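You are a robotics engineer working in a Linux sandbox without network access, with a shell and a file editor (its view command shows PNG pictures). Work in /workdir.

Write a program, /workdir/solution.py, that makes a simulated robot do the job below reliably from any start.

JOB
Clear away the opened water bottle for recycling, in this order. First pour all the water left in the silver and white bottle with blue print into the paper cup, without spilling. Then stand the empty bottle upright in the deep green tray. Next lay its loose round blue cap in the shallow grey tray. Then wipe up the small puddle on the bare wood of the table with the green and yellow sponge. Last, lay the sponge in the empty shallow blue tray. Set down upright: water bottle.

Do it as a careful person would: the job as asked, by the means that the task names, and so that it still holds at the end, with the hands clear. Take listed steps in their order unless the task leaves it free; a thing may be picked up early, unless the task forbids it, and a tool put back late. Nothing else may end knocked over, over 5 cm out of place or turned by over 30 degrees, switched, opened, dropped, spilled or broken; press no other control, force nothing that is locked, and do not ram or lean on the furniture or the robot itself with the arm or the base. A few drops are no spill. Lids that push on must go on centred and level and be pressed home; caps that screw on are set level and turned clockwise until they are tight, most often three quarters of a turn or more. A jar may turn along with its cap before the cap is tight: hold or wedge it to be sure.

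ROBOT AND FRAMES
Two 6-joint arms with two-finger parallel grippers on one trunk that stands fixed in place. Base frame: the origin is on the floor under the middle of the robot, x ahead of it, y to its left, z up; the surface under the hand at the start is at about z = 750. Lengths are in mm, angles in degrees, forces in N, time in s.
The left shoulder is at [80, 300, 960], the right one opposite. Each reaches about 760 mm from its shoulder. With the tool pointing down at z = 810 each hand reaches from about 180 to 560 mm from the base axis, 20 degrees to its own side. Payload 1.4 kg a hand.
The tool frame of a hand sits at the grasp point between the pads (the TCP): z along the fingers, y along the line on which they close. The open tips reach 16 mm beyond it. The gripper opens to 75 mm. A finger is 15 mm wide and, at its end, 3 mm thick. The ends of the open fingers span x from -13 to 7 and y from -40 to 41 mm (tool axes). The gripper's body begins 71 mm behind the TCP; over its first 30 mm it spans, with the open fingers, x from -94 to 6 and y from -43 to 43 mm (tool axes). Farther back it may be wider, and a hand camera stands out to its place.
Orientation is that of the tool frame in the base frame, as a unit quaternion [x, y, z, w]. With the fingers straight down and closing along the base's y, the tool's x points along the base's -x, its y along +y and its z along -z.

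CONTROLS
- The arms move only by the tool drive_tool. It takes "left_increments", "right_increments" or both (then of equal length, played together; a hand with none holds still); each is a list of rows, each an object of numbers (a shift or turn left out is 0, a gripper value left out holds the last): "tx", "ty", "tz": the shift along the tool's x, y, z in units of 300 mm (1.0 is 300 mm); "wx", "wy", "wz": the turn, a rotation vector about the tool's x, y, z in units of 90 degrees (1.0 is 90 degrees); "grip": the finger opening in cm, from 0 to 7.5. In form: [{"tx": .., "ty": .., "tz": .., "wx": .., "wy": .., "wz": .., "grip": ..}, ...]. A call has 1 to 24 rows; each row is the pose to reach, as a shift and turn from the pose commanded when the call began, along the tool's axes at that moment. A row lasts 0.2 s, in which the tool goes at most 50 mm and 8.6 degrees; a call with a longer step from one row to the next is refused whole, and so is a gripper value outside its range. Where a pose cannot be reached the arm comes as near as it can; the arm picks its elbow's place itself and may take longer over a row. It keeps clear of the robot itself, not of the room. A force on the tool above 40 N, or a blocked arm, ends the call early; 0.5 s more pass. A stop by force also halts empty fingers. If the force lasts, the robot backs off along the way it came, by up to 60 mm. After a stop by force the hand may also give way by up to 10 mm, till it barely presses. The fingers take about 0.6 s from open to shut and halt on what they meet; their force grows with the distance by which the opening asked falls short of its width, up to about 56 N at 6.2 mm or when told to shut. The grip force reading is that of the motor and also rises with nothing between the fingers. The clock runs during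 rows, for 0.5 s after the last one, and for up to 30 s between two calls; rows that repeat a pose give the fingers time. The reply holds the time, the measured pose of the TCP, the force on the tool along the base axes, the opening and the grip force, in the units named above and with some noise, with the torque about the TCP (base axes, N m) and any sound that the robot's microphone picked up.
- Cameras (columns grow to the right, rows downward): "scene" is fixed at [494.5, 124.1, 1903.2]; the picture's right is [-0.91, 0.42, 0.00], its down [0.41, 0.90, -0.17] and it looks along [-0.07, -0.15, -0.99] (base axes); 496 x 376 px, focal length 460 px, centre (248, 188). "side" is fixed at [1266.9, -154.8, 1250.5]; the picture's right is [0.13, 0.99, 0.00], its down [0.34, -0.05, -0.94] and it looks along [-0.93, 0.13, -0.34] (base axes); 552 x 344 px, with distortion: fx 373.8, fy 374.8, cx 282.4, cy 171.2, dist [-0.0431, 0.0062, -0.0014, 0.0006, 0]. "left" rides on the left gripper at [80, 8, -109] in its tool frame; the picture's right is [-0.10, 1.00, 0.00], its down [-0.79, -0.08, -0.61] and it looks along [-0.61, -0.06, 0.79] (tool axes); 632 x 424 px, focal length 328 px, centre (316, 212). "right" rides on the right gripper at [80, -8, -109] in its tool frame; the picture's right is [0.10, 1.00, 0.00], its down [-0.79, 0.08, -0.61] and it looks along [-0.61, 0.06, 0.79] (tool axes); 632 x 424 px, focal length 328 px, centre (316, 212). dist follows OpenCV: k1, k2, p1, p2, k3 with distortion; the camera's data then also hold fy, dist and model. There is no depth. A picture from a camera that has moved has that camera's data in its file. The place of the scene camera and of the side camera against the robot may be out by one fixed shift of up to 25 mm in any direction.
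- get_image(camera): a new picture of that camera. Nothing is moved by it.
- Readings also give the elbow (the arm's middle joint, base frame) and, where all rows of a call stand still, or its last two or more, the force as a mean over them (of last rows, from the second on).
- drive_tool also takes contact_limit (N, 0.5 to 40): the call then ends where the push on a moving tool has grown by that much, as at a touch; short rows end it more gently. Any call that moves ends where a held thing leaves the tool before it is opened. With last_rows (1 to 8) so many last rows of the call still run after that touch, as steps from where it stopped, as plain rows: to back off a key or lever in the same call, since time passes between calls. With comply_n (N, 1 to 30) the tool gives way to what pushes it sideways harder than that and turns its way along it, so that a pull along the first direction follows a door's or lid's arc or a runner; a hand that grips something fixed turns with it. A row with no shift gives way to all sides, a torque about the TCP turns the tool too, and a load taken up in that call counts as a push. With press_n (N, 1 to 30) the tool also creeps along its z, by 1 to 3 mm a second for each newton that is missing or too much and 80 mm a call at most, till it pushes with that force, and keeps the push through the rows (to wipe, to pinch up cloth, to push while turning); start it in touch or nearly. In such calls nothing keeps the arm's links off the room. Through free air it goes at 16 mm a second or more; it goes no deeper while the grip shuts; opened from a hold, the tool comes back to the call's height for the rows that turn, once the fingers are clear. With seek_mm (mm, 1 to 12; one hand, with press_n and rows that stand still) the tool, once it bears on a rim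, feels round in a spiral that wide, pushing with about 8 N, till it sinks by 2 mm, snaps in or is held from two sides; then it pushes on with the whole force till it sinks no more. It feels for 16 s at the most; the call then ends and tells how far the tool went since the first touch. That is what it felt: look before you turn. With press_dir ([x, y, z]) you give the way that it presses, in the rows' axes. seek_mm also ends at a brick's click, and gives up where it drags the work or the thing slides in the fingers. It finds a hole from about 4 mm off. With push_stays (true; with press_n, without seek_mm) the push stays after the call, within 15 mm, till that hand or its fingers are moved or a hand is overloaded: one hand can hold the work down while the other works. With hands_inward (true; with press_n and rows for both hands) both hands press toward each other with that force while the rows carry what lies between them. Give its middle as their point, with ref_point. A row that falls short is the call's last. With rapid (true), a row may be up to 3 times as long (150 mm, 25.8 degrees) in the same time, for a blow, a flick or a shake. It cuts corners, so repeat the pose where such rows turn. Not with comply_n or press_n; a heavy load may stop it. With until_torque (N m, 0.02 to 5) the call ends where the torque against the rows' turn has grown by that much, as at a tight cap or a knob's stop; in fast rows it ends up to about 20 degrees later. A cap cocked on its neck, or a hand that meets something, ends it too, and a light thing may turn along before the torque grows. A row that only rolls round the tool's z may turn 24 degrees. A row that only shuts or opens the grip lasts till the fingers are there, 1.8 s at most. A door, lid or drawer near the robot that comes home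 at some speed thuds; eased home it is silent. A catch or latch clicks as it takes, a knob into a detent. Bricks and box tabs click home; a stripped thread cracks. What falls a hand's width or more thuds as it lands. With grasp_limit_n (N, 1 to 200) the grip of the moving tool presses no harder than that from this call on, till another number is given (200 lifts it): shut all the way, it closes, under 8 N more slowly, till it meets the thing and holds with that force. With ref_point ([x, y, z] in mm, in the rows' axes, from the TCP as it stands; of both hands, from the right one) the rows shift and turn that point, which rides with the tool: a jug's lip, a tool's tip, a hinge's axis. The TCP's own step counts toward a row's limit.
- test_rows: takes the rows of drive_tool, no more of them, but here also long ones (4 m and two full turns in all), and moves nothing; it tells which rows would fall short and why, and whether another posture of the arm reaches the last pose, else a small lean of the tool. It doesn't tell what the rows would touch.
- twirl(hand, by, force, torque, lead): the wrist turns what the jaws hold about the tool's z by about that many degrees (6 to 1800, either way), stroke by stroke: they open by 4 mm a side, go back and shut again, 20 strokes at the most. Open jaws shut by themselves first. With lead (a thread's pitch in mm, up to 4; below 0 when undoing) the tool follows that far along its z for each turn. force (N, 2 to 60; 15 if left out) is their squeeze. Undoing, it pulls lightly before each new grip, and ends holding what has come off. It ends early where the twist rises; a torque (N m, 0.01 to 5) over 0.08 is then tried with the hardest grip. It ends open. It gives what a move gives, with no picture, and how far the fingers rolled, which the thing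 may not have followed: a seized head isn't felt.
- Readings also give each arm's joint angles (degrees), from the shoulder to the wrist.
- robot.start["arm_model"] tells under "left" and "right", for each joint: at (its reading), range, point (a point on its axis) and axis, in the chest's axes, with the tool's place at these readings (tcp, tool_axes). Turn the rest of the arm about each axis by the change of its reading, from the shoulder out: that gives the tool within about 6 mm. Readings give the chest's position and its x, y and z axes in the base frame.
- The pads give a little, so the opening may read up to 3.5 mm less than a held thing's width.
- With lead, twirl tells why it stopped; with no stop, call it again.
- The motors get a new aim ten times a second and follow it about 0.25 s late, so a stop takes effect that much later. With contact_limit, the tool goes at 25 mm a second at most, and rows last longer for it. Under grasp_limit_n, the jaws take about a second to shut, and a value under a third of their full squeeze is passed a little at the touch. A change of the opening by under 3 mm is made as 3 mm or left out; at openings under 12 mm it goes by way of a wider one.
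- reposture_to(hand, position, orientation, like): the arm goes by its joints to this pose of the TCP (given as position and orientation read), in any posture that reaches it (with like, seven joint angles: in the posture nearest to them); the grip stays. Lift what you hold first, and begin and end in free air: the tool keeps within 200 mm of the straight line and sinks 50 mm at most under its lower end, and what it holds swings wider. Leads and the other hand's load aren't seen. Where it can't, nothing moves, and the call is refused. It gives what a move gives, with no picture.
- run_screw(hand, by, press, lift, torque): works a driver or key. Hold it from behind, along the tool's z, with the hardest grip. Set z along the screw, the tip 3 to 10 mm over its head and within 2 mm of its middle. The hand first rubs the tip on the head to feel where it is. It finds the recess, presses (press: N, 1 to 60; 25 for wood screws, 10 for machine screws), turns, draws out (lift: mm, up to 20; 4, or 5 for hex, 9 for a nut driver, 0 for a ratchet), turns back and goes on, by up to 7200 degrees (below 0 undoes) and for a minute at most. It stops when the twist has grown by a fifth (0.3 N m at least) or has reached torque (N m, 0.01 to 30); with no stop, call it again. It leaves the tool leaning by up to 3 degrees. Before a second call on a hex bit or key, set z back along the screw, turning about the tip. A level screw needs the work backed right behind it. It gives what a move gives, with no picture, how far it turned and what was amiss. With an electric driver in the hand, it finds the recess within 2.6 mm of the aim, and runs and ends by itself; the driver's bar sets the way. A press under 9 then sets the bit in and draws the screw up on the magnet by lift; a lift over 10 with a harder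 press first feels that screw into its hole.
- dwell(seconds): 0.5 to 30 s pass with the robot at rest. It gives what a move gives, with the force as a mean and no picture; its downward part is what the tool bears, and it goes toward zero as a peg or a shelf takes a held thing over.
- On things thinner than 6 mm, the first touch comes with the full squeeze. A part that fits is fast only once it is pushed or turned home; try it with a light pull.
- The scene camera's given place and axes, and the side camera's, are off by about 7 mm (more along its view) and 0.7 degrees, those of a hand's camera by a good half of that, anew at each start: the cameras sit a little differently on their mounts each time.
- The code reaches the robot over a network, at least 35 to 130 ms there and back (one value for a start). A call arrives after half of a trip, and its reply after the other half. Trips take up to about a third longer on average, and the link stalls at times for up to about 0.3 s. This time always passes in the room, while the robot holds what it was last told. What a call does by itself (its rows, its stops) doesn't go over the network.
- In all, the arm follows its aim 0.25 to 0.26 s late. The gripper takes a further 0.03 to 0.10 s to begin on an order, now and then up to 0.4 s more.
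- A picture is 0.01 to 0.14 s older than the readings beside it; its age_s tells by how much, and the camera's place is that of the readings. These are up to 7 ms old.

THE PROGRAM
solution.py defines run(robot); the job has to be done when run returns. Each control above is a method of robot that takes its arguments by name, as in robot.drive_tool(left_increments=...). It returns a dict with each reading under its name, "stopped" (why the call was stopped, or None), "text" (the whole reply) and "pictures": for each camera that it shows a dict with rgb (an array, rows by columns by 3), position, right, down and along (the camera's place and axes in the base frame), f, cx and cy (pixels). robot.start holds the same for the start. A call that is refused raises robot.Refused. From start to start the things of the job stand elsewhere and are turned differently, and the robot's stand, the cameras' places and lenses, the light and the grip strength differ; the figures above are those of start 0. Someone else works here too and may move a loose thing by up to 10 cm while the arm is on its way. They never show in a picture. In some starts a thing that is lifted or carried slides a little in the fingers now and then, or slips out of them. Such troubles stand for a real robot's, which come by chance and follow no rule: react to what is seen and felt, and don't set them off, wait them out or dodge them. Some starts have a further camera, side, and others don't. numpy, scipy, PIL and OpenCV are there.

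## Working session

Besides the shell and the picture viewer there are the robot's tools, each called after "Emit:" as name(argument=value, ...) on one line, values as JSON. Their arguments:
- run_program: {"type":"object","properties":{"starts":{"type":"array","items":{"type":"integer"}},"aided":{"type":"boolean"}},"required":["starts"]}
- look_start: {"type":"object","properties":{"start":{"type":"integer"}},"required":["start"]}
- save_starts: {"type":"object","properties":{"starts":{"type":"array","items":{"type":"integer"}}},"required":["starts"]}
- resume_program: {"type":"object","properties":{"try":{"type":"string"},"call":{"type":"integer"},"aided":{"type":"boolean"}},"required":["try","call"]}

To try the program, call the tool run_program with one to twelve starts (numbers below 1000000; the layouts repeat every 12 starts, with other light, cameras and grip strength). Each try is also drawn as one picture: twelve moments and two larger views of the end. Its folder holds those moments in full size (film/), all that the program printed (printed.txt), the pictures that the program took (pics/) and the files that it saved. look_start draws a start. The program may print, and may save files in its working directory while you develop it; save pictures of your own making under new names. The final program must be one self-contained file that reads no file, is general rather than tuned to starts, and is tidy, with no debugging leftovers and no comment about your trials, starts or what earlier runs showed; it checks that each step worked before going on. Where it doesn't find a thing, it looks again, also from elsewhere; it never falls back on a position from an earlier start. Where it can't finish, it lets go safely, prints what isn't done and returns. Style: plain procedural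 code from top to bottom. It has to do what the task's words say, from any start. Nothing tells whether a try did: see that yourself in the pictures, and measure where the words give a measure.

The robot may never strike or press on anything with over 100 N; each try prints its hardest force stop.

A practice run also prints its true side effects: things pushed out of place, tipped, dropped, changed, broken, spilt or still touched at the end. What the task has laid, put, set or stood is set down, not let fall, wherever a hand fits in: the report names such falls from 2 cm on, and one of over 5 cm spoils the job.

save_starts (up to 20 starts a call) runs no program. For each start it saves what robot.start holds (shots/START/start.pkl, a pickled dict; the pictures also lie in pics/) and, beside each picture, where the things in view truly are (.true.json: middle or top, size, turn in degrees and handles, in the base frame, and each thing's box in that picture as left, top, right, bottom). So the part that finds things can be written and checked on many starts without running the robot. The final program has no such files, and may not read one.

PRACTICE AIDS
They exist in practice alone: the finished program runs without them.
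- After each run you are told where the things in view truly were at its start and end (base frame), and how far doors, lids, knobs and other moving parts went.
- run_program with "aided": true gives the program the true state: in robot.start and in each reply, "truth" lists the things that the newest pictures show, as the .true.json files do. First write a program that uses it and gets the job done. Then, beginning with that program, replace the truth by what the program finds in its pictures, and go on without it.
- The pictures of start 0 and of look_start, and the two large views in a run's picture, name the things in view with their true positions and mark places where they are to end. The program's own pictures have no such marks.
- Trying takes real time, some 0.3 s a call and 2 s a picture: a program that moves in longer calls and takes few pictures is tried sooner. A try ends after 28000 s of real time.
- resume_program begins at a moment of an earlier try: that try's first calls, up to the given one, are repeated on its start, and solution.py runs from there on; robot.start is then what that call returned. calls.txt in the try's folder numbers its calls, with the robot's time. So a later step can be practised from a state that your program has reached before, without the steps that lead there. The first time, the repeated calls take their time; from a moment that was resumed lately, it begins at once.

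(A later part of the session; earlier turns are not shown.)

View /workdir/pics/t.png

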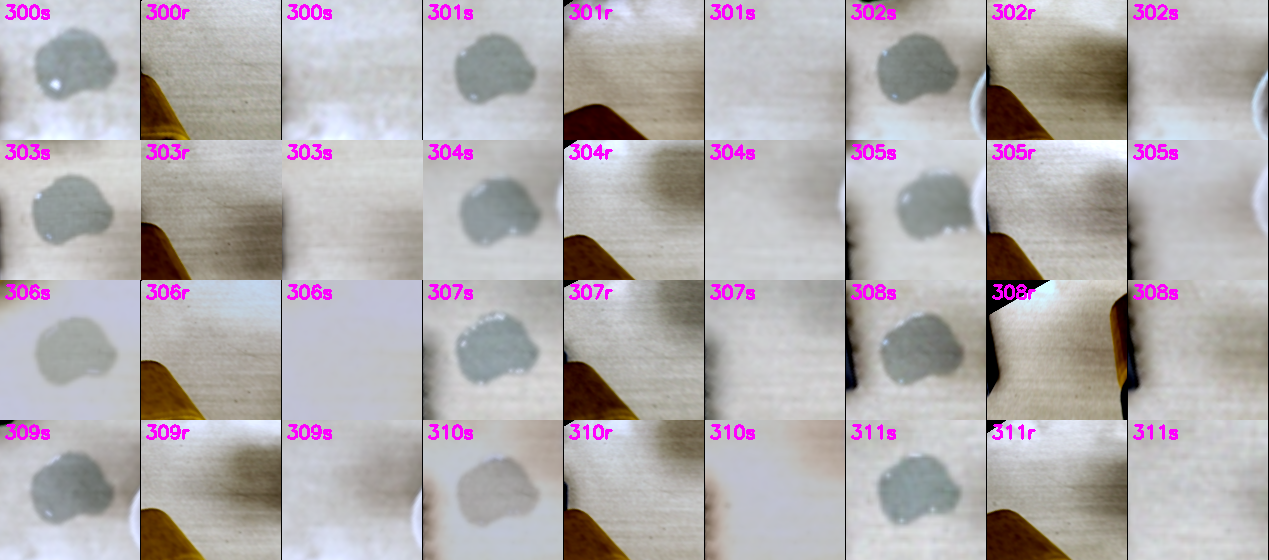

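```bash
cd /workdir && cat build.sh && ./build.sh final && wc -l solution.py && sed -n 1,420p solution.py
```

```text
#!/bin/bash
cd /workdir; cat dev/p1_geometry.py <(echo) dev/p2_vision.py <(echo) dev/p3_steps.py > solution.py; [ "$1" = final ] || cat dev/wrap.py >> solution.py; python3 -m py_compile solution.py; rm -rf __pycache__; wc -l solution.py
1400 solution.py
1400 solution.py
"""Pour a bottle out into a cup, put bottle, cap and sponge in their trays and wipe up a puddle.

Lengths are in mm and angles in degrees. A pose is (position, rotation matrix), a place on the
table is (x, y, yaw). A check that fails raises RuntimeError, and the step is then tried anew.
"""
import cv2
import numpy as np
from scipy.spatial.transform import Rotation

TABLE = 750.0
TRAY_FLOOR = 2.0
WALL = 2.0
OPEN = 75.0
UP = np.array([0.0, 0.0, 1.0])
WORK_AREA = ((250, 700), (-580, 580))
CELL = 2.0
RED, BLUE, ANY = 0, 2, 3

SIDE = {'left': 1, 'right': -1}
LINKS = np.array([264.0, 252.2, 74.0])
KINK = 13.77
WRIST = np.array([-44.0, 0.0, -166.3])
JOINT_LOW = np.array([-148, -88, KINK + 12, -88, 2, -118])
JOINT_HIGH = np.array([173, 118, 175, 88, 178, 118])
# Outline of an open finger as the hand camera sees it, from the outer edge round the tip.
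FINGER_OUTLINE = np.array([[7.5, 51.3, -31], [7.5, 43.8, -13], [7.5, 40.2, 9], [5, 38.5, 15.5],
                           [3, 37.5, 16.4], [-5, 37.5, 16.6], [-17.5, 37.5, 4], [-32, 37.5, -17]])

# Each thing as a stack of level cuts: height, half length, half width, corner radius.
CUTS = {
    'bottle': [(z, r, r, r) for z, r in ((0, 28), (5, 31.5), (50, 31.5), (95, 31.5), (143.5, 31.5),
                                         (163.5, 17.2), (180, 16.8))],
    'cup': [(z, r, r, r) for z, r in ((0, 30), (18, 32.1), (52, 36.2), (86, 40.2), (112, 44.6))],
    'cap': [(z, r, r, r) for z, r in ((0, 19.7), (14, 19.7), (16, 18))],
    'sponge': [(0, 46.8, 32, 7), (3, 47.4, 32.6, 8), (28.5, 47.4, 32.6, 8), (31.4, 46, 31.3, 7)],
    'green tray': [(0, 75, 75, 5), (28, 75, 75, 5)],
    'grey tray': [(0, 52, 52, 5), (12, 52, 52, 5)],
    'blue tray': [(0, 52, 38, 5), (10, 52, 38, 5)],
}
# Lightness, blueness and greenness of each top against the wood's: (mean, spread).
COLOUR = {
    'bottle': ((0.2, 0.1, 0), (0.22, 0.6, 0.2)),
    'label': ((0.65, 0.2, 0), (0.4, 0.9, 0.3)),
    'cup': ((0.75, 0, 0), (0.5, 0.18, 0.08)),
    'cap': ((0.6, 1.35, -0.25), (0.65, 0.95, 0.45)),
    'sponge': ((0.33, 0.2, 0.52), (0.25, 0.25, 0.27)),
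    'green tray': ((0.25, 0.22, 0.47), (0.25, 0.27, 0.27)),
    'grey tray': ((0.64, 0.18, -0.04), (0.25, 0.12, 0.08)),
    'blue tray': ((0.5, 0.8, -0.18), (0.38, 0.35, 0.2)),
}

# How each thing is taken: height of the pinch, and ways as (pitch of the fingers, reach beyond the TCP).
GRASP = {'bottle': (102, ((18, -7), (26, -6), (34, 0))),
         'cap': (10.5, ((56, 9), (70, 9), (85, 9))),
         'sponge': (19, ((56, 9), (70, 9), (85, 9)))}
# How far a load may well shift along and turn about the tool's axes.
SLIP = {'bottle': (25, 4, 15, 8, 12, 8), 'sponge': (5, 2, 5, 5, 15, 5)}
# The sponge goes into its close-fitting tray toe first: (how far ahead, height, dip of the toe).
TOE_FIRST = ((-6, 20, 6), (-6, 8.5, 6), (2, 8.5, 6), (1, 1, 0))
HOME = {'bottle': 'green tray', 'cap': 'grey tray', 'sponge': 'blue tray'}
SPONGE_SQUEEZE = 44.0
SPONGE_SEAM = 26.0
WIPE_DEPTH = 10.0
# Ways to travel: (rise above the higher end, pull towards the shoulder for each mm of rise).
DETOURS = ((None, 0), (0, 0), (40, 0), (40, 0.5), (90, 0), (90, 0.5), (150, 0), (150, 0.5), (220, 0.4))

# What the robot knows at the moment; filled by run().
S = {}


# ---------------------------------------------------------------- geometry

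def spin(vector):
    return cv2.Rodrigues(np.radians(np.asarray(vector, float)))[0]


def turn_between(a, b):
    """The rotation vector, in the axes of a, that leads from a to b."""
    return np.degrees(Rotation.from_matrix(a.T @ b).as_rotvec())


def facing(yaw, pitch):
    """Tool axes with the fingers pointing along yaw and pitch below level, camera underneath."""
    return spin(UP * yaw) @ spin([0, 90 + pitch, 0])


def chain(outer, inner):
    return outer[0] + outer[1] @ inner[0], outer[1] @ inner[1]


def carry(frame, points):
    return frame[0] + points @ frame[1].T


def frame_at(place, yaw=0.0, height=0.0):
    return np.array([place[0], place[1], TABLE + height]), spin(UP * (place[2] + yaw))


def backed(goal, distance):
    return goal[0] - distance * goal[1][:, 2], goal[1]


def raised(goal, height):
    return goal[0] + height * UP, goal[1]


def apart(a, b):
    return np.hypot(a[0] - b[0], a[1] - b[1])


def near(a, b, within):
    return np.linalg.norm(a[0] - b[0]) < within and np.linalg.norm(turn_between(a[1], b[1])) < within


def symmetry(name):
    """The turn after which a thing looks the same; 0 for a round one."""
    _, length, width, corner = CUTS[name][0]
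    return 0 if length == corner else 90 if length == width else 180


def rim_distance(x, y, length, width, corner):
    u, v = abs(x) - length + corner, abs(y) - width + corner
    return np.hypot(np.maximum(u, 0), np.maximum(v, 0)) + np.minimum(np.maximum(u, v), 0) - corner


def gap_to(name, points):
    """How far points, given in a thing's own frame, lie outside it."""
    cuts, height = np.array(CUTS[name]), points[..., 2]
    size = [np.interp(height, cuts[:, 0], cuts[:, k]) for k in (1, 2, 3)]
    beside, above = rim_distance(points[..., 0], points[..., 1], *size), np.maximum(height - cuts[-1, 0], -height)
    return np.hypot(np.maximum(beside, 0), np.maximum(above, 0)) + np.minimum(np.maximum(beside, above), 0)


def beyond_rim(tray, points):
    origin, axes = frame_at(S['places'][tray])
    local = (points - origin) @ axes
    return rim_distance(local[..., 0], local[..., 1], *CUTS[tray][0][1:]) + WALL


def tray_under(name, place):
    trays = [tray for tray in S['places'] if 'tray' in tray and 'tray' not in name]
    return next((tray for tray in trays if beyond_rim(tray, frame_at(place)[0]) < 0), None)


def frame_of(name, place):
    return frame_at(place, 0, TRAY_FLOOR if tray_under(name, place) else 0)


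def shell(cuts):
    angles = np.radians(np.arange(5, 360, 10))
    c, s = np.cos(angles), np.sin(angles)
    return np.vstack([np.c_[(a - r) * np.sign(c) + r * c, (b - r) * np.sign(s) + r * s, z + 0 * c]
                      for z, a, b, r in cuts])


def grid(xs, ys, height):
    x, y = np.meshgrid(xs, ys, indexing='ij')
    return np.dstack([x, y, np.full(x.shape, TABLE + height)])


# ---------------------------------------------------------------- the arms

def shoulder(hand):
    return S['chest'] + [60, 300 * SIDE[hand], 0]


def bearing(hand, point):
    x, y = point[:2] - shoulder(hand)[:2]
    return np.degrees(np.arctan2(y, x))


def lean(hand, point):
    """The turn from the tool axes that the motors read to those that its camera has shown."""
    return spin(spin(UP * bearing(hand, point)) @ S['tilt'][hand])


def as_true(hand, position, axes):
    wrist = position + axes @ WRIST
    axes = lean(hand, wrist) @ axes
    return wrist + S['shift'][hand] - axes @ WRIST, axes


def as_read(hand, position, axes):
    wrist = position + axes @ WRIST - S['shift'][hand]
    axes = lean(hand, wrist).T @ axes
    return wrist - axes @ WRIST, axes


def reading(hand):
    now = S['readings']
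    return (np.array(now[hand + '_position']),
            Rotation.from_quat(now[hand + '_orientation']).as_matrix())


def pose(hand):
    return as_true(hand, *reading(hand))


def opening(hand):
    return S['readings'][hand + '_grip_width']


def joints(hand, goal):
    """Joint angles for a tool pose; beyond reach, the elbow reads less than straight."""
    position, axes = as_read(hand, *goal)
    side, wrist, along = SIDE[hand], position + axes @ WRIST - shoulder(hand), axes[:, 2]
    azimuth = np.arctan2(wrist[1], wrist[0])
    out = np.array([np.cos(azimuth), np.sin(azimuth), 0])
    across = np.array([-out[1], out[0], 0])
    slope = (np.arctan2(along @ out, along[2]) + 1.2) % (2 * np.pi) - 1.2
    level = out * np.cos(slope) - UP * np.sin(slope)
    r, h = wrist @ out - 20 - LINKS[2] * np.sin(slope), wrist[2] - LINKS[2] * np.cos(slope)
    cosine = (r * r + h * h - LINKS[0] ** 2 - LINKS[1] ** 2) / (2 * LINKS[0] * LINKS[1])
    bend = np.arccos(np.clip(cosine, -1, 1)) - max(cosine - 1, 0)
    upper = np.arctan2(r, h) - np.arctan2(LINKS[1] * np.sin(bend), LINKS[0] + LINKS[1] * np.cos(bend))
    angles = [-side * azimuth, upper, bend, slope - upper - bend,
              side * np.arcsin(np.clip(along @ across, -1, 1)),
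              side * np.arctan2(level @ axes[:, 1], level @ axes[:, 0])]
    return np.degrees(angles) + [0, 0, KINK, -KINK, 90, 0]


def posture(hand, angles):
    """The tool pose for these joint angles, and the joints' places from shoulder to wrist."""
    side = SIDE[hand]
    slopes = np.radians(np.cumsum(angles[1:4]) - [0, KINK, 0])
    plane = spin(UP * -side * angles[0])
    links = np.c_[LINKS * np.sin(slopes), np.zeros(3), LINKS * np.cos(slopes)]
    bones = shoulder(hand) + np.cumsum(np.vstack([[20, 0, 0], links]), axis=0) @ plane.T
    axes = (plane @ spin([0, np.degrees(slopes[2]), 0]) @ spin([side * (90 - angles[4]), 0, 0])
            @ spin(UP * -side * angles[5]))
    return as_true(hand, bones[-1] - axes @ WRIST, axes), bones + S['shift'][hand]


def joint_room(hand, path):
    angles = np.array([joints(hand, goal) for goal in path])
    return min((angles - JOINT_LOW).min(), (JOINT_HIGH - angles).min())


def rod(radius, *corners):
    points = np.vstack([np.linspace(a, b, 5) for a, b in zip(corners, corners[1:])])
    return np.c_[points, np.full(len(points), radius)]


def hand_parts(hand, width=None):
    """The gripper as clusters of balls (x, y, z, r) in tool axes: with its load, or empty at a width."""
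    h = (opening(hand) if width is None else width) / 2
    w = max(h + 17, 35)
    parts = [rod(1.5, (6, s * (h + 27), -64), (6, s * (h + 7), -14), (4, s * (h + 1), 15),
                 (-5, s * (h + 1), 16), (-33, s * (h + 1), -18), (-92, s * (h + 1), -64))
             for s in (1, -1)]
    parts.append(rod(11, (-4, w, -73), (-84, w, -73), (-84, -w, -73), (-4, -w, -73), (-4, w, -73)))
    parts.append(rod(36, (-44, 0, -115), WRIST))
    parts.append(rod(17, (82, 8 * SIDE[hand], -113), (20, 0, -135)))
    if S['held'][hand] and width is None:
        position, axes = S['hold'][hand]
        points = (shell(CUTS[S['held'][hand]]) - position) @ axes
        parts.append(np.c_[points, np.ones(len(points))])
    return parts


def arm_parts(hand, goal):
    bones = posture(hand, joints(hand, goal))[1]
    return [rod(45, a, b) for a, b in zip(bones, bones[1:])]


def lying():
    return {name: place for name, place in S['places'].items() if name not in S['held'].values()}


def free_room(hand, path, ignore=(), width=None):
    """For each pose, the gap between the arm with its load and the nearest thing."""
    parts = np.vstack(hand_parts(hand, width))
    balls = np.array([np.vstack([np.c_[carry(goal, parts[:, :3]), parts[:, 3]], *arm_parts(hand, goal)])
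                      for goal in path])
    height = balls[..., 2] - TABLE
    gaps = np.full(height.shape, 999.0) if 'table' in ignore else height
    for name, place in lying().items():
        if name not in ignore:
            origin, axes = frame_at(place)
            gaps = np.minimum(gaps, gap_to(name, (balls[..., :3] - origin) @ axes))
    return (gaps - balls[..., 3]).min(axis=1)


def choose(hand, options, ignore, what, width=None):
    """Of options (choice, cost, poses), the choice that leaves most room to things and joints."""
    best, best_score = None, -np.inf
    for choice, cost, path in options:
        slack = joint_room(hand, path)
        if slack > 0:
            gap = free_room(hand, path, ignore, width).min()
            score = min(gap, 20) + 0.3 * min(gap, 45) + min(slack, 12) - cost
            if gap > 2 and score > best_score:
                best, best_score = choice, score
    if best is None:
        raise RuntimeError('no room or reach to ' + what)
    return best


# ---------------------------------------------------------------- moving

def line(start, goal, step=30.0, swing=6.0):
    shift, turn = goal[0] - start[0], turn_between(start[1], goal[1])
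    count = int(max(np.linalg.norm(shift) / step, np.linalg.norm(turn) / swing)) + 1
    return [(start[0] + shift * k, start[1] @ spin(turn * k)) for k in np.linspace(0, 1, count + 1)[1:]]


def arc(hand, start, goal, step, swing):
    """Poses from start to goal with all joints turning evenly, eased at both ends."""
    first, last = joints(hand, start), joints(hand, goal)
    shares = np.linspace(0, 1, 25)
    fine = [posture(hand, first + (last - first) * k)[0] for k in shares]
    rows = np.cumsum([0] + [max(np.linalg.norm(b[0] - a[0]) / step,
                                np.linalg.norm(turn_between(a[1], b[1])) / swing) + 1e-6
                            for a, b in zip(fine, fine[1:])])
    t = np.linspace(0, 1, int(1.3 * rows[-1]) + 2)[1:]
    eased = 0.45 * t + 0.55 * t * t * (3 - 2 * t)
    return [posture(hand, first + (last - first) * k)[0] for k in np.interp(eased * rows[-1], rows, shares)]


def send(hand, rows, **options):
    S['readings'] = reply = S['robot'].drive_tool(**{hand + '_increments': rows}, **options)
    return reply['stopped']


def drive(hand, path, restarts=4):
    """Play poses, counted from where the tool is, which takes up the joints' lag.

    The robot may take a soft sponge for lost; the move goes on if the fingers still squeeze it.
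    """
    poses = [reading(hand)] + [as_read(hand, *goal) for goal in path]
    for first in range(0, len(path), 24):
        origin, axes = poses[first]
        rows = [dict(zip(('tx', 'ty', 'tz', 'wx', 'wy', 'wz'),
                         np.r_[(p - origin) @ axes / 300, turn_between(axes, r) / 90].tolist()))
                for p, r in poses[first + 1:first + 25]]
        stopped = send(hand, rows)
        check_hold(hand)
        if stopped and 'left the tool' in stopped and S['held'][hand] == 'sponge' and restarts:
            here = pose(hand)
            rest = path[np.argmin([np.linalg.norm(p - here[0]) for p, _ in path]) + 2:] or path[-1:]
            drive(hand, line(here, rest[0], 8, 3) + rest[1:], restarts - 1)
            return
        if stopped:
            raise RuntimeError(f'the {hand} arm was stopped: {stopped}')


def slide(hand, goal, step=12.0):
    drive(hand, line(pose(hand), goal, step, step / 3))


def creep(hand, goal, within=2.0, step=8.0):
    """Go straight in short moves, each of which takes up what friction kept from the last."""
    for way in line(pose(hand), goal, step, step / 3):
        slide(hand, way)
    for _ in range(3):
        if near(pose(hand), goal, within):
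            return
        slide(hand, goal)


def travel(hand, goal):
    """Go to a pose by the lowest way that keeps clear of everything."""
    start = pose(hand)
    step, swing = {None: (42, 7.5), 'bottle': (20, 4)}.get(S['held'][hand], (30, 6))
    ends = free_room(hand, [start, goal])
    best, best_spare = None, -12.0
    for rise, pull in DETOURS:
        stops = [start, goal]
        if rise is not None:
            top = max(start[0][2], goal[0][2]) + rise
            stops[1:1] = [(p + (top - p[2]) * (UP - pull * spin(UP * bearing(hand, p))[:, 0]), r)
                          for p, r in (start, goal) if top - p[2] > 5]
        if stops[1:-1] and joint_room(hand, stops[1:-1]) < -2:
            continue
        path = [way for a, b in zip(stops, stops[1:]) for way in arc(hand, a, b, step, swing)]
        points = np.array([p for p, _ in path])
        wanted = np.min([gap + 0.25 * np.linalg.norm(points - end[0], axis=1)
                         for gap, end in zip(ends, (start, goal))], axis=0)
        spare = (free_room(hand, path) - np.minimum(wanted, 35)).min()
        if spare > best_spare:
            best, best_spare = path, spare
        if spare > -3:
            break
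    if best is None:
        raise RuntimeError(f'no clear way for the {hand} hand')
    drive(hand, best)


def grip(hand, width, force=200):
    send(hand, [{'grip': width / 10}] * 2, grasp_limit_n=force)


def let_go(hand, width=OPEN):
    name, S['held'][hand] = S['held'][hand], None
    if name:
        (position, axes), (offset, turn) = pose(hand), S['hold'][hand]
        own = axes @ turn.T
        yaw = np.degrees(np.arctan2(own[1, 0], own[0, 0])) if symmetry(name) else 0.0
        S['places'][name] = np.r_[(position - own @ offset)[:2], yaw]
    grip(hand, width)


def check_hold(hand):
    name = S['held'][hand]
    if name and (opening(hand) < 0.4 * CUTS[name][1][2] or S['readings'][hand + '_finger_force'] < 1.5):
        let_go(hand)
        raise RuntimeError(f'the {name} slipped out of the fingers')


def park(hand):
    """Swing a hand out to its side, keeping a bottle upright."""
    out = shoulder(hand), spin(UP * 60 * SIDE[hand])
    goal = chain(out, (np.array([220, 0, 60]), facing(0, 75)))
    if S['held'][hand] == 'bottle':
        goal = chain(out, chain((np.array([430, 0, 0]), np.eye(3)), S['hold'][hand]))
    if not near(pose(hand), goal, 30):
        travel(hand, goal)


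# ---------------------------------------------------------------- seeing
```

```bash
cd /workdir && sed -n 420,900p solution.py
```

```text
# ---------------------------------------------------------------- seeing

def project(view, points):
    local = (points - view['at']) @ view['axes']
    return local[..., :2] / np.maximum(local[..., 2:], 1) * view['f'] + view['centre']


def sample(image, pixels):
    flat = pixels.reshape(-1, pixels.shape[-2], 2).astype(np.float32)
    values = cv2.remap(image, flat[..., 0], flat[..., 1], cv2.INTER_LINEAR)
    return values.reshape(pixels.shape[:-1] + image.shape[2:])


def in_sight(view, points):
    return sample(view['clear'], project(view, points)) > 0.99


def without(view, points, radius):
    """The view with the convex hull of these balls blotted out."""
    depth = (points - view['at']) @ view['axes'][:, 2]
    ahead = depth > radius + 12
    if not ahead.any():
        return view
    size = (radius * view['f'] / np.maximum(depth, 1) + 2)[ahead, None, None]
    ring = project(view, points[ahead])[:, None] + size * shell([(0, 1, 1, 1)])[::3, :2]
    clear = view['clear'].copy()
    cv2.fillConvexPoly(clear, cv2.convexHull(np.clip(ring, -9000, 9000).reshape(-1, 2).astype(np.int32)), 0)
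    return {**view, 'clear': clear}


def camera_axes(picture):
    return Rotation.from_matrix(np.array([picture[k] for k in ('right', 'down', 'along')]).T).as_matrix()


def snap(camera):
    """A new picture with the readings that go with it."""
    return camera, S['robot'].get_image(camera=camera)['pictures'][camera], S['readings']


def grain_of(gx, gy, faint):
    """The direction of edges as a doubled angle, of nearly unit length unless they are faint."""
    power = (gx * gx + gy * gy).sum(axis=2) + faint
    return np.dstack([(gx * gx - gy * gy).sum(axis=2) / power, 2 * (gx * gy).sum(axis=2) / power])


def bare_view(picture, at, axes):
    return {'at': at, 'axes': axes, 'f': picture['f'], 'centre': np.array([picture['cx'], picture['cy']]) - 0.5,
            'clear': np.pad(np.ones(np.array(picture['rgb'].shape[:2]) - 4, np.float32), 2)}


def make_view(shot):
    """A picture with its camera's pose, the robot blotted out and the wood's colour as unit."""
    camera, picture, readings = shot
    latest, S['readings'] = S['readings'], readings
    if camera == 'scene':
        at, axes, pivot = picture['position'], camera_axes(picture), picture['position']
    else:
        (at, axes), pivot = chain(pose(camera), S['mount'][camera]), carry(pose(camera), WRIST)
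    view = {**bare_view(picture, at, axes), 'camera': camera, 'pivot': pivot}
    for hand in SIDE:
        margin = 1.5 if hand == camera else 14
        for part in hand_parts(hand):
            view = without(view, carry(pose(hand), part[:, :3]), part[:, 3] + margin)
        for part in arm_parts(hand, pose(hand)) if hand != camera else []:
            view = without(view, part[:, :3], part[:, 3] + margin)
    S['readings'] = latest

    rgb = cv2.GaussianBlur(picture['rgb'].astype(np.float32), (0, 0), 0.7)
    table = grid(np.arange(340, 590, 5), np.arange(-550, 550, 5), 0)
    seen = sample(rgb, project(view, table))[in_sight(view, table)]
    if len(seen) > 300:
        level = seen.min(axis=1)
        S['wood'][camera] = np.median(seen[level >= 0.8 * np.percentile(level, 85)], axis=0)
    view['image'] = image = (rgb / S['wood'].get(camera, 200)).astype(np.float32)
    view['down'], view['across'] = np.gradient(image - 0.7 * cv2.GaussianBlur(image, (0, 0), 3), axis=(0, 1))
    view['grain'] = cv2.GaussianBlur(grain_of(view['across'], view['down'], 0.0006), (0, 0), 0.8)
    return view


def find_mount(hand, shots):
    """Where the camera sits on the hand: the shift that lays the fingers' outline on theirs."""
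    _, picture, readings = shots[-1]
    position = np.array(readings[hand + '_position'])
    tool = Rotation.from_quat(readings[hand + '_orientation']).as_matrix()
    view = bare_view(picture, (picture['position'] - position) @ tool, tool.T @ camera_axes(picture))
    corners = np.array([FINGER_OUTLINE, FINGER_OUTLINE[::-1] * [1, -1, 1]])
    points = np.linspace(corners[:, :-1], corners[:, 1:], 6)[1:-1].reshape(-1, 3)
    edge = np.diff(project(view, corners), axis=1).reshape(-1, 2)
    normals = np.tile(edge[:, ::-1] * [-1, 1] / np.linalg.norm(edge, axis=1, keepdims=True), (4, 1))
    grey = np.sqrt(np.mean([shot[1]['rgb'].mean(axis=2) for shot in shots], axis=0)).astype(np.float32)
    for step, count, blur in ((1.2, 14, 2.5), (0.3, 8, 1.0)):
        slope = np.dstack(np.gradient(cv2.GaussianBlur(grey, (0, 0), blur))[::-1])
        shifts = step * np.mgrid[(slice(-count, count + 1),) * 3].reshape(3, -1).T
        rise = np.vstack([(sample(slope, project(view, points - some[:, None])) * normals).sum(axis=2)
                          for some in np.array_split(shifts, 10)])
        view['at'] = view['at'] + shifts[np.tanh(rise * blur).sum(axis=1).argmax()]
    S['mount'][hand] = view['at'], view['axes']


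def likeness(pixels, name):
    light = pixels.mean(axis=-1) + 0.01
    tints = np.stack([light, (pixels[..., 2] - pixels[..., 0]) / light,
                      1.5 * (pixels[..., 1] + 0.01 - light) / light], axis=-1)
    mean, spread = COLOUR[name]
    return 1 / (1 + (((tints - mean) / spread) ** 4).sum(axis=-1))


def candidates(view, name, area):
    """The likeliest places of a thing, from its cuts matched on the picture laid flat at their heights."""
    cuts = CUTS[name]
    half = int((max(np.hypot(a - r, b - r) + r for _, a, b, r in cuts) + 12) / CELL)
    xs, ys = [np.arange(low - half * CELL, high + half * CELL, CELL) for low, high in area]
    layers = []
    for height, *_ in cuts:
        plane = grid(xs, ys, height)
        flat = sample(view['image'], project(view, plane))
        gx, gy = np.gradient(cv2.GaussianBlur(flat, (0, 0), 1.0), axis=(0, 1))
        surface = 'label' if name == 'bottle' and height < 150 else name
        layer = np.dstack([grain_of(gx, gy, 0.001), likeness(flat, surface)])
        clear = cv2.erode(in_sight(view, plane).astype(np.float32), np.ones((3, 3)))
        layers.append((layer * clear[..., None]).astype(np.float32))
    x, y = np.mgrid[-half:half + 1, -half:half + 1] * CELL
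    yaws, scores = np.arange(0, symmetry(name) or 1, 10.0), []
    for yaw in np.radians(yaws):
        score = 0
        for layer, cut in zip(layers, cuts):
            d = rim_distance(np.cos(yaw) * x + np.sin(yaw) * y, np.cos(yaw) * y - np.sin(yaw) * x, *cut[1:])
            nx, ny = np.gradient(d / CELL)
            band, inner, outer = [k / k.sum() for k in (np.exp(-(d / 2.5) ** 2), d < -2, abs(d - 7) < 4)]
            top = cut is cuts[-1]
            band *= 0.4 * top + 0.6 / len(cuts)
            tint = {'bottle': inner * (0.25 if top else 0.07),
                    'cup': inner * 0.4 * top}.get(name, (0.5 * inner - 0.3 * outer) * top)
            kernel = np.dstack([band * (nx * nx - ny * ny), band * 2 * nx * ny, tint])
            score = score + cv2.matchTemplate(layer, kernel.astype(np.float32), cv2.TM_CCORR)
        scores.append(score)
    turn, score, found = np.argmax(scores, axis=0), np.max(scores, axis=0), []
    for _ in range(4):
        i, j = np.unravel_index(score.argmax(), score.shape)
        found.append(np.array([xs[i + half], ys[j + half], yaws[turn[i, j]]]))
        score[max(i - 12, 0):i + 13, max(j - 12, 0):j + 13] = -1
    return found


def distance_to(view, name, place):
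    return np.linalg.norm(frame_at(place, 0, CUTS[name][-1][0])[0] - view['at'])


def edges_of(name, above):
    """A thing's edges: cuts they go round, heights they span, colour that brightens outward, rim width."""
    cuts = CUTS[name]
    top, length, width, corner = cuts[-1]
    if name == 'bottle':
        collar, neck = cuts[-3][0], cuts[-2][0]
        edges = [(cuts[-2:], (neck + 1, top - above), ANY, 0), (cuts[:-1], (0, collar - 1), ANY, 0),
                 (cuts[-3:-1], (collar + (not above), neck - 1), ANY, 0)]
        return edges + [([(top, 15.6, 15.6, 15.6)], (0, top), RED, 0)] * int(above)
    if name == 'cup':
        return [(cuts[-1:], (0, top), ANY, 0), (cuts, (0, top - 1), ANY, 0)]
    if 'tray' in name:
        return [([(top, length - WALL, width - WALL, corner - WALL)], (0, top), RED, WALL), (cuts, (0, 1), RED, 0)]
    if name == 'sponge':
        return [(cuts, (0, top), BLUE, 0), ([(SPONGE_SEAM, *cuts[-2][1:]), cuts[-1]], (0, SPONGE_SEAM), RED, 0)]
    return [(cuts, (0, top), RED, 0)]


def outline(view, name, frame):
    """Edge points in sight as rows (x, y, z, normal in the picture, colour, rim in pixels), and their share."""
    rows, above = [np.zeros((0, 7))], ((view['at'] - frame[0]) @ frame[1])[2] > CUTS[name][-1][0] + 15
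    for cuts, (low, high), colour, rim in edges_of(name, above):
        points = shell(cuts)
        points = points[(carry(frame, points) - view['at']) @ view['axes'][:, 2] > 25]
        if len(points) < 20:
            continue
        pixels = project(view, carry(frame, points))
        hull = cv2.convexHull(pixels.astype(np.float32), returnPoints=False)[:, 0]
        hull = np.r_[hull, hull[0]]
        sides = np.diff(pixels[hull], axis=0)
        way = np.r_[0, np.cumsum(np.linalg.norm(sides, axis=1) + 1e-6)]
        marks = np.linspace(0, way[-1], int(np.clip(way[-1] / 3, 40, 120)), endpoint=False)
        normals = (sides[:, ::-1] * [1, -1] / np.diff(way)[:, None])[np.searchsorted(way, marks, 'right') - 1]
        points = np.stack([np.interp(marks, way, points[hull, k]) for k in range(3)], axis=1)
        beyond = project(view, carry(frame, points * [1 + rim / cuts[0][1], 1 + rim / cuts[0][2], 1]))
        widths = ((beyond - project(view, carry(frame, points))) * normals).sum(axis=1)
        real = (points[:, 2] > low - 0.1) & (points[:, 2] < high + 0.1)
        rows.append(np.c_[points, normals, np.full(len(marks), colour), widths][real])
    rows = np.vstack(rows)
    if len(rows) == 0:
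        return rows, 0.0
    points, tray = carry(frame, rows[:, :3]), tray_under(name, frame[0])
    seen = in_sight(view, points)
    if tray:
        sunk, sight = np.maximum(TABLE + CUTS[tray][-1][0] + 2 - points[:, 2:], 0), view['at'] - points
        seen &= (sunk[:, 0] == 0) | (beyond_rim(tray, points + sight * sunk / np.maximum(sight[:, 2:], 1)) < -3)
    return rows[seen], seen.mean()


def slopes(view, frame, rows, offsets):
    """The picture's slope across and along an outline, at these pixel offsets from it."""
    normals = rows[:, None, 3:5]
    pixels = project(view, carry(frame, rows[:, :3]))[:, None] + offsets[..., None] * normals
    gx, gy = sample(view['across'], pixels), sample(view['down'], pixels)
    return gx * normals[..., :1] + gy * normals[..., 1:], gy * normals[..., :1] - gx * normals[..., 1:]


def match(view, frame, rows, reach):
    """For each edge point, the best edge within reach: (points, normals, where it lies, trust, span)."""
    points = carry(frame, rows[:, :3])
    span = max(reach * view['f'] / np.linalg.norm(points.mean(axis=0) - view['at']), reach / 2 + 1)
    offsets = np.linspace(-span, span, 41)
    gains = []
    for colours, extra in ((rows[:, 5], 0), (np.full(len(rows), ANY), rows[:, 6:])):
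        across, along = slopes(view, frame, rows, offsets + extra)
        plain = (np.linalg.norm(across, axis=2) - np.linalg.norm(along, axis=2)) / 1.7
        gain = np.dstack([across - abs(along), plain])[np.arange(len(rows)), :, colours.astype(int)]
        gains.append(np.sqrt(np.maximum(gain, 0)))
    gain = gains[0] + gains[1] * (rows[:, 6:] > 0)
    pick = np.argmax(gain * np.exp(-0.6 * (offsets / span) ** 2), axis=1)
    trust = np.minimum(gain[np.arange(len(pick)), pick] / 0.15, 1) ** 2 * min(0.5, 40 / len(pick))
    target = (project(view, points) * rows[:, 3:5]).sum(axis=1) + offsets[pick]
    return rows[:, :3], rows[:, 3:5], target, trust, span


def solve(x, spread, state, matches, loose=()):
    """A step towards the x for which state(x), a view and the things' frames, meets the matches."""
    def misfit(x):
        view, frames = state(x)
        return np.concatenate([(project(view, carry(frame, points)) * normals).sum(axis=1) - target
                               for frame, (points, normals, target, *_) in zip(frames, matches)])

    gap = misfit(x)
    effect = np.stack([(misfit(x + step) - gap) * 100 for step in np.eye(len(x)) / 100], axis=1)
    trust = np.concatenate([m[3] for m in matches])
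    span = np.concatenate([np.full(len(m[3]), m[4]) for m in matches])
    step, belief = np.zeros(len(x)), np.array(spread) ** -2.0
    for soft in (20, 1.2, 0.7, 0.4, 0.3, 0.3):
        weight = trust / (1 + ((gap + effect @ step) / (soft * span)) ** 2) ** 2
        for i in loose:
            belief[i:i + 2] = spread[i] ** -2.0 / (1 + (np.hypot(*(x + step)[i:i + 2]) / (60 * soft)) ** 2) ** 2
        step = -np.linalg.solve(effect.T @ (effect * weight[:, None]) + np.diag(belief),
                                effect.T @ (weight * gap) + belief * x)
    return x + step


def nudged(view, x):
    """The view after a shift of its hand, and a turn about the wrist."""
    turn = spin(x[3:6])
    return {**view, 'at': view['pivot'] + turn @ (view['at'] - view['pivot']) + x[:3], 'axes': turn @ view['axes']}


def refine(view, name, place, rise, reaches):
    """Fit a thing's place and slant, with the camera's height and tilt, to the edges round it."""
    def state(x):
        slant = np.r_[x[6:], 0]
        propped = UP * (abs(np.radians(x[6:])) @ CUTS[name][0][2:0:-1]), spin(slant)
        return nudged(view, np.r_[0, 0, x[:3], 0]), [chain(frame_of(name, place + x[3:6]), propped)]

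    play, tilt = S['doubt'][view['camera']]
    on_rim = 3 if name == 'sponge' and tray_under(name, place) and view['camera'] != 'scene' else 0.001
    spread = [play, tilt, tilt, 20, 20, 20 if symmetry(name) else 0.001, on_rim, on_rim]
    x = np.r_[rise, np.zeros(7)]
    for reach in (*reaches, 1.2, 1.2):
        now, (frame,) = state(x)
        rows, share = outline(now, name, frame)
        if len(rows) < 12:
            return []
        pairs = match(now, frame, rows, reach)
        x = solve(x, spread, state, [pairs])
    now, (frame,) = state(x)
    quality = evidence(now, name, frame, rows) - 0.01 * ((x[:3] / spread[:3]) ** 2).sum()
    return [{'view': now, 'place': place + x[3:6], 'match': pairs, 'quality': quality, 'share': share,
             'score': quality * share ** 0.25}]


def fits_near(view, name, place):
    """Fits of a thing from a place, and from the likeliest shifts that an arm's play can explain."""
    fits = refine(view, name, place, 0, (7, 4, 2))
    rows = outline(view, name, frame_of(name, place))[0][::2]
    if view['camera'] == 'scene' or len(rows) < 8:
        return fits
    steps = np.mgrid[-11:12, -11:12, -8:9].reshape(3, -1).T
    shifts = steps * max(distance_to(view, name, place) / 130, 1.3)
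    grain = sample(view['grain'], project(view, carry(frame_of(name, place), rows[:, :3]) + shifts[:, None]))
    nx, ny = rows[:, 3:5].T
    score = (grain @ np.diag([1, 2]) * np.c_[nx * nx - ny * ny, nx * ny]).sum(axis=(1, 2))
    for _ in range(3):
        best = score.argmax()
        fits += refine(view, name, place + shifts[best] * [1, 1, 0], -shifts[best, 2], (2,))
        score[abs(steps - steps[best]).max(axis=1) < 4] = -np.inf
    return fits


def evidence(view, name, frame, rows):
    """How well edges and colour bear a thing out, from 0 to 1."""
    support = []
    for extra in (0, rows[:, 6:]):
        across, along = [(g ** 2).mean(axis=(1, 2)) for g in slopes(view, frame, rows, np.r_[-0.5, 0.5] + extra)]
        support.append(np.mean((across - 2 * along) / (across + 2 * along + 1e-4)))
    height, length, width, _ = CUTS[name][-1]
    top = carry(frame, np.vstack([shell([(height, length * k, width * k, width * k * (length == width))])
                                  for k in (0.3, 0.55, 0.75)]))
    seen = in_sight(view, top) & (view['at'][2] - top[0, 2] > 0.6 * np.linalg.norm(view['at'] - top[0]))
    colour = likeness(sample(view['image'], project(view, top))[seen], name).mean() if seen.sum() > 8 else 0.6
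    if name == 'bottle' and tray_under(name, frame[0]):
        colour = 0.6
    return np.mean(support) * min(colour / 0.6, 1) * (1.25 if name == 'bottle' else 1)


def vacant(name, place):
    """Whether a thing could lie here: no tray lies in a tray, and no other thing in another."""
    return all(apart(place, there) > 45 for other, there in lying().items()
               if other != name and ('tray' in other) == ('tray' in name))


def overlooks(view, name, place):
    """Whether a view is high and steep enough to tell a thing at this place from others."""
    height = view['at'][2] - TABLE - CUTS[name][-1][0] / 2
    return height > 150 and apart(place, view['at']) < 1.35 * height


def spot(view, name, area):
    """The best fit of a thing in a view, or None. It is sought in the area if it isn't where it was."""
    fits = fits_near(view, name, S['places'][name]) if name in S['places'] else []
    if area and not any(fit['score'] > 0.58 for fit in fits):
        starts = [start for start in candidates(view, name, area)
                  if overlooks(view, name, start) and vacant(name, start)]
        fits += [fit for start in starts for fit in fits_near(view, name, start)
                 if fit['quality'] > (0.5 if view['camera'] == 'scene' else 0.68) and fit['share'] > 0.35]
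    enough = 0.3 if (view['camera'], name) in S['faint'] else 0.48
    return max((fit for fit in fits if fit['quality'] > enough and fit['share'] > 0.18),
               key=lambda fit: fit['score'], default=None)


def study(view, wanted=(), everywhere=False):
    """Bring the places of the things in a view, and its hand's error, up to date; returns their names."""
    camera, known = view['camera'], lying()
    names = [name for name in CUTS if name not in S['held'].values() and (name in known or name in wanted)]
    names.sort(key=lambda name: distance_to(view, name, known[name]) + 2000 * ('tray' in name)
               if name in known else 5000 * (name == 'bottle'))
    fits, rest = {}, view
    for name in names:
        area, fit, place = WORK_AREA, None, known.get(name)
        if name in known and not (everywhere and name in wanted):
            area = [(v - 140, v + 140) for v in place[:2]]
        if name in wanted or (apart(place, view['at']) < 2 * (view['at'][2] - TABLE - CUTS[name][-1][0] / 2)
                              and outline(rest, name, frame_of(name, place))[1] > 0.55):
            fit = spot(rest, name, area)
        if fit:
            fits[name], place = fit, fit['place']
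        if place is not None:
            seen_by = {**(fit['view'] if fit else view), 'clear': rest['clear']}
            body = carry(frame_of(name, place), shell(CUTS[name]))
            rest = {**rest, 'clear': without(seen_by, body, 0.5)['clear']}
    if not fits:
        return []

    def state(x):
        return nudged(view, x), [frame_of(*pair) for pair in zip(fits, anchors + x[6:].reshape(-1, 3))]

    found = np.array([fit['place'] for fit in fits.values()])
    anchors = np.array([np.r_[known.get(name, place)[:2], place[2]] for name, place in zip(fits, found)])
    leeway = [[5, 5, 20] if name in known and camera != 'scene' else [999, 999, 20] for name in fits]
    spread = np.concatenate([np.repeat(S['doubt'][camera], 3) * [1, 1, 1, 1, 1, 0.7], *leeway])
    x = np.r_[np.zeros(6), (found - anchors).ravel()]
    for _ in range(3):
        x = solve(x, spread, state, [fit['match'] for fit in fits.values()], range(6, len(x), 3))
    view.update(nudged(view, x))
    if camera != 'scene':
        S['shift'][camera] = S['shift'][camera] + x[:3]
        S['tilt'][camera] = S['tilt'][camera] + x[3:6] @ spin(UP * bearing(camera, view['pivot']))
        S['doubt'][camera] = (6, 0.6)
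    for name, place in zip(fits, anchors + x[6:].reshape(-1, 3)):
        if name in known and symmetry(name):
            place[2] -= symmetry(name) * round((place[2] - known[name][2]) / symmetry(name))
        if name in wanted or apart(place, known[name]) > 20 or camera == 'scene' and fits[name]['share'] > 0.6:
            S['places'][name] = place * [1, 1, symmetry(name) > 0]
    return list(fits)


def look(camera, *wanted, everywhere=False):
    return study(make_view(snap(camera)), wanted, everywhere)


def load_view(hand):
    """The hand camera's view in tool axes, with the slopes of its picture from coarse to fine."""
    picture = snap(hand)[1]
    view = bare_view(picture, *S['mount'][hand])
    for part in hand_parts(hand, opening(hand)):
        view = without(view, part[:, :3], part[:, 3] + 3)
    light, view['slopes'] = np.log(picture['rgb'][..., ::2].astype(np.float32) + 12), []
    for blur in (4.0, 2.5, 1.5):
        band = blur * (cv2.GaussianBlur(light, (0, 0), blur) - cv2.GaussianBlur(light, (0, 0), 2 * blur))
        down, across = np.gradient(band, axis=(0, 1))
        slope = np.dstack([2 * down, across]) * view['clear'][..., None]
        view['slopes'].append(slope / np.sqrt((slope ** 2).sum(axis=2, keepdims=True) + 0.03 ** 2))
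    return view


def note_load(hand):
    """Remember edges on the load, away from the pinch, with their places in tool axes."""
    name, view, depths = S['held'][hand], load_view(hand), np.arange(50, 220.0)
    pixels = np.argwhere(np.linalg.norm(view['slopes'][1][::5, ::5], axis=2) > 0.4)[:, ::-1] * 5
    rays = np.c_[(pixels - view['centre']) / view['f'], np.ones(len(pixels))] @ view['axes'].T
    points = view['at'] + rays[:, None] * depths[:, None]
    gaps = gap_to(name, carry(S['hold'][hand], points))
    points = points[np.arange(len(points)), np.argmin(np.maximum(gaps, 0) + depths / 1000, axis=1)]
    keep = (gaps.min(axis=1) < 2.5) & (carry(S['hold'][hand], points)[:, 0] < (-24 if name == 'sponge' else 10))
    if keep.sum() < 30:
        raise RuntimeError(f'the {name} is not seen in the fingers')
    S['marks'][hand] = points[keep], [sample(slope, pixels[keep]) for slope in view['slopes']], S['hold'][hand]


def resemblance(view, level, points, then, slips):
    """How well the slopes noted at these points are met again after each slip (shift and turn)."""
    turns = Rotation.from_rotvec(np.radians(slips[:, 3:])).as_matrix()
    now = sample(view['slopes'][level], project(view, points @ turns.transpose(0, 2, 1) + slips[:, None, :3]))
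    return np.einsum('tpk,pk->t', now, then) / np.sqrt((then ** 2).sum() * ((now ** 2).sum(axis=(1, 2)) + 9))


def follow_load(hand):
    """Find how the load sits in the fingers now; returns whether its edges were found again."""
    name, view, (points, marks, (position, axes)) = S['held'][hand], load_view(hand), S['marks'][hand]
    random = np.random.default_rng(0)
    slips = np.mgrid[-36:37:2, 0:1, -12:25:2, 0:1, -18:19:3, 0:1].reshape(6, -1).T.astype(float)
    for level, scatter in ((0, 1.5), (0, 1), (1, 0.8), (1, 0.6), (1, 0.5), (2, 0.4), (2, 0.3), (2, 0)):
        every = len(points) // (300 + 200 * level) + 1
        alike = np.concatenate([resemblance(view, level, points[::every], marks[level][::every], some)
                                for some in np.array_split(slips, len(slips) // 300)])
        order = np.argsort(0.01 * ((slips / SLIP[name]) ** 2).sum(axis=1) - alike)
        best = slips[order[:int(60 * scatter) + 1]]
        trials = random.choice(best, 1500) + random.normal(0, scatter, (1500, 6)) * np.repeat([1, 1.5], 3)
        slips = np.vstack([best, trials])
    if alike[order[0]] < (0.36 if name == 'bottle' else 0.28):
        return False
    axes = axes @ spin(best[0, 3:]).T
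    S['hold'][hand] = position - axes @ best[0, :3], axes
    if np.linalg.norm(best[0, :3]) > 10:
        note_load(hand)
    return True


def cup_tint():
    """How blue the cup's floor looks from above, against its rim; None if the floor is hidden."""
    view = make_view(snap('scene'))
    if 'cup' not in study(view):
        return None
    frame, top = frame_at(S['places']['cup']), CUTS['cup'][-1][0]
    mouth = carry(frame, shell([(top, r, r, r) for r in range(8, 40, 5)]))
    sight = mouth - view['at']
    floor = np.linalg.norm((mouth - sight * (top - 15) / sight[:, 2:] - frame[0])[:, :2], axis=1) < 29
    if floor.sum() < 12 or not in_sight(view, mouth).all():
        return None
    rim = sample(view['image'], project(view, carry(frame, shell([(top, 42, 42, 42)]))))
    colour = sample(view['image'], project(view, mouth[floor])).mean(axis=0) / np.median(rim, axis=0)
    return (colour[BLUE] - colour[RED]) / colour.mean()


def wet_edges(view, area):
    """Cells of the table, the slope of sharp faint edges on them, and which of them are bare wood."""
    for name, place in lying().items():
        view = without(view, carry(frame_at(place), shell(CUTS[name])), 5)
    cells = grid(*[np.arange(low, high, CELL) for low, high in area], 0)
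    flat = sample(view['image'], project(view, cells))
    bare = cv2.erode((in_sight(view, cells) & (flat.min(axis=2) > 0.55)).astype(np.float32), np.ones((5, 5)))
    red = np.log(np.clip(flat[..., 0], 0.1, 1.08))
    sharp, soft = [cv2.GaussianBlur(red * bare, (0, 0), blur) / (cv2.GaussianBlur(bare, (0, 0), blur) + 1e-4)
                   for blur in (0.9, 3.5)]
    bare = cv2.erode(bare, np.ones((3, 3)))
    return cells[..., :2], (np.dstack(np.gradient(sharp - soft)) * bare[..., None]).astype(np.float32), bare > 0


def wet_points(view, centre):
    """Points on the rim of any water round the centre; the cells there, and which of them are in sight."""
    cells, slope, bare = wet_edges(view, [(v - 70, v + 70) for v in centre])
    rim = (np.linalg.norm(slope, axis=2) > 0.012) & (np.linalg.norm(cells - centre, axis=2) < 55)
    _, labels, stats, _ = cv2.connectedComponentsWithStats(rim.astype(np.uint8))
    return cells[rim & (stats[labels, cv2.CC_STAT_AREA] >= 12)], cells, bare


def spot_puddle(view):
    """The rim of the patch of bare wood that is darker than all round it, or None."""
```

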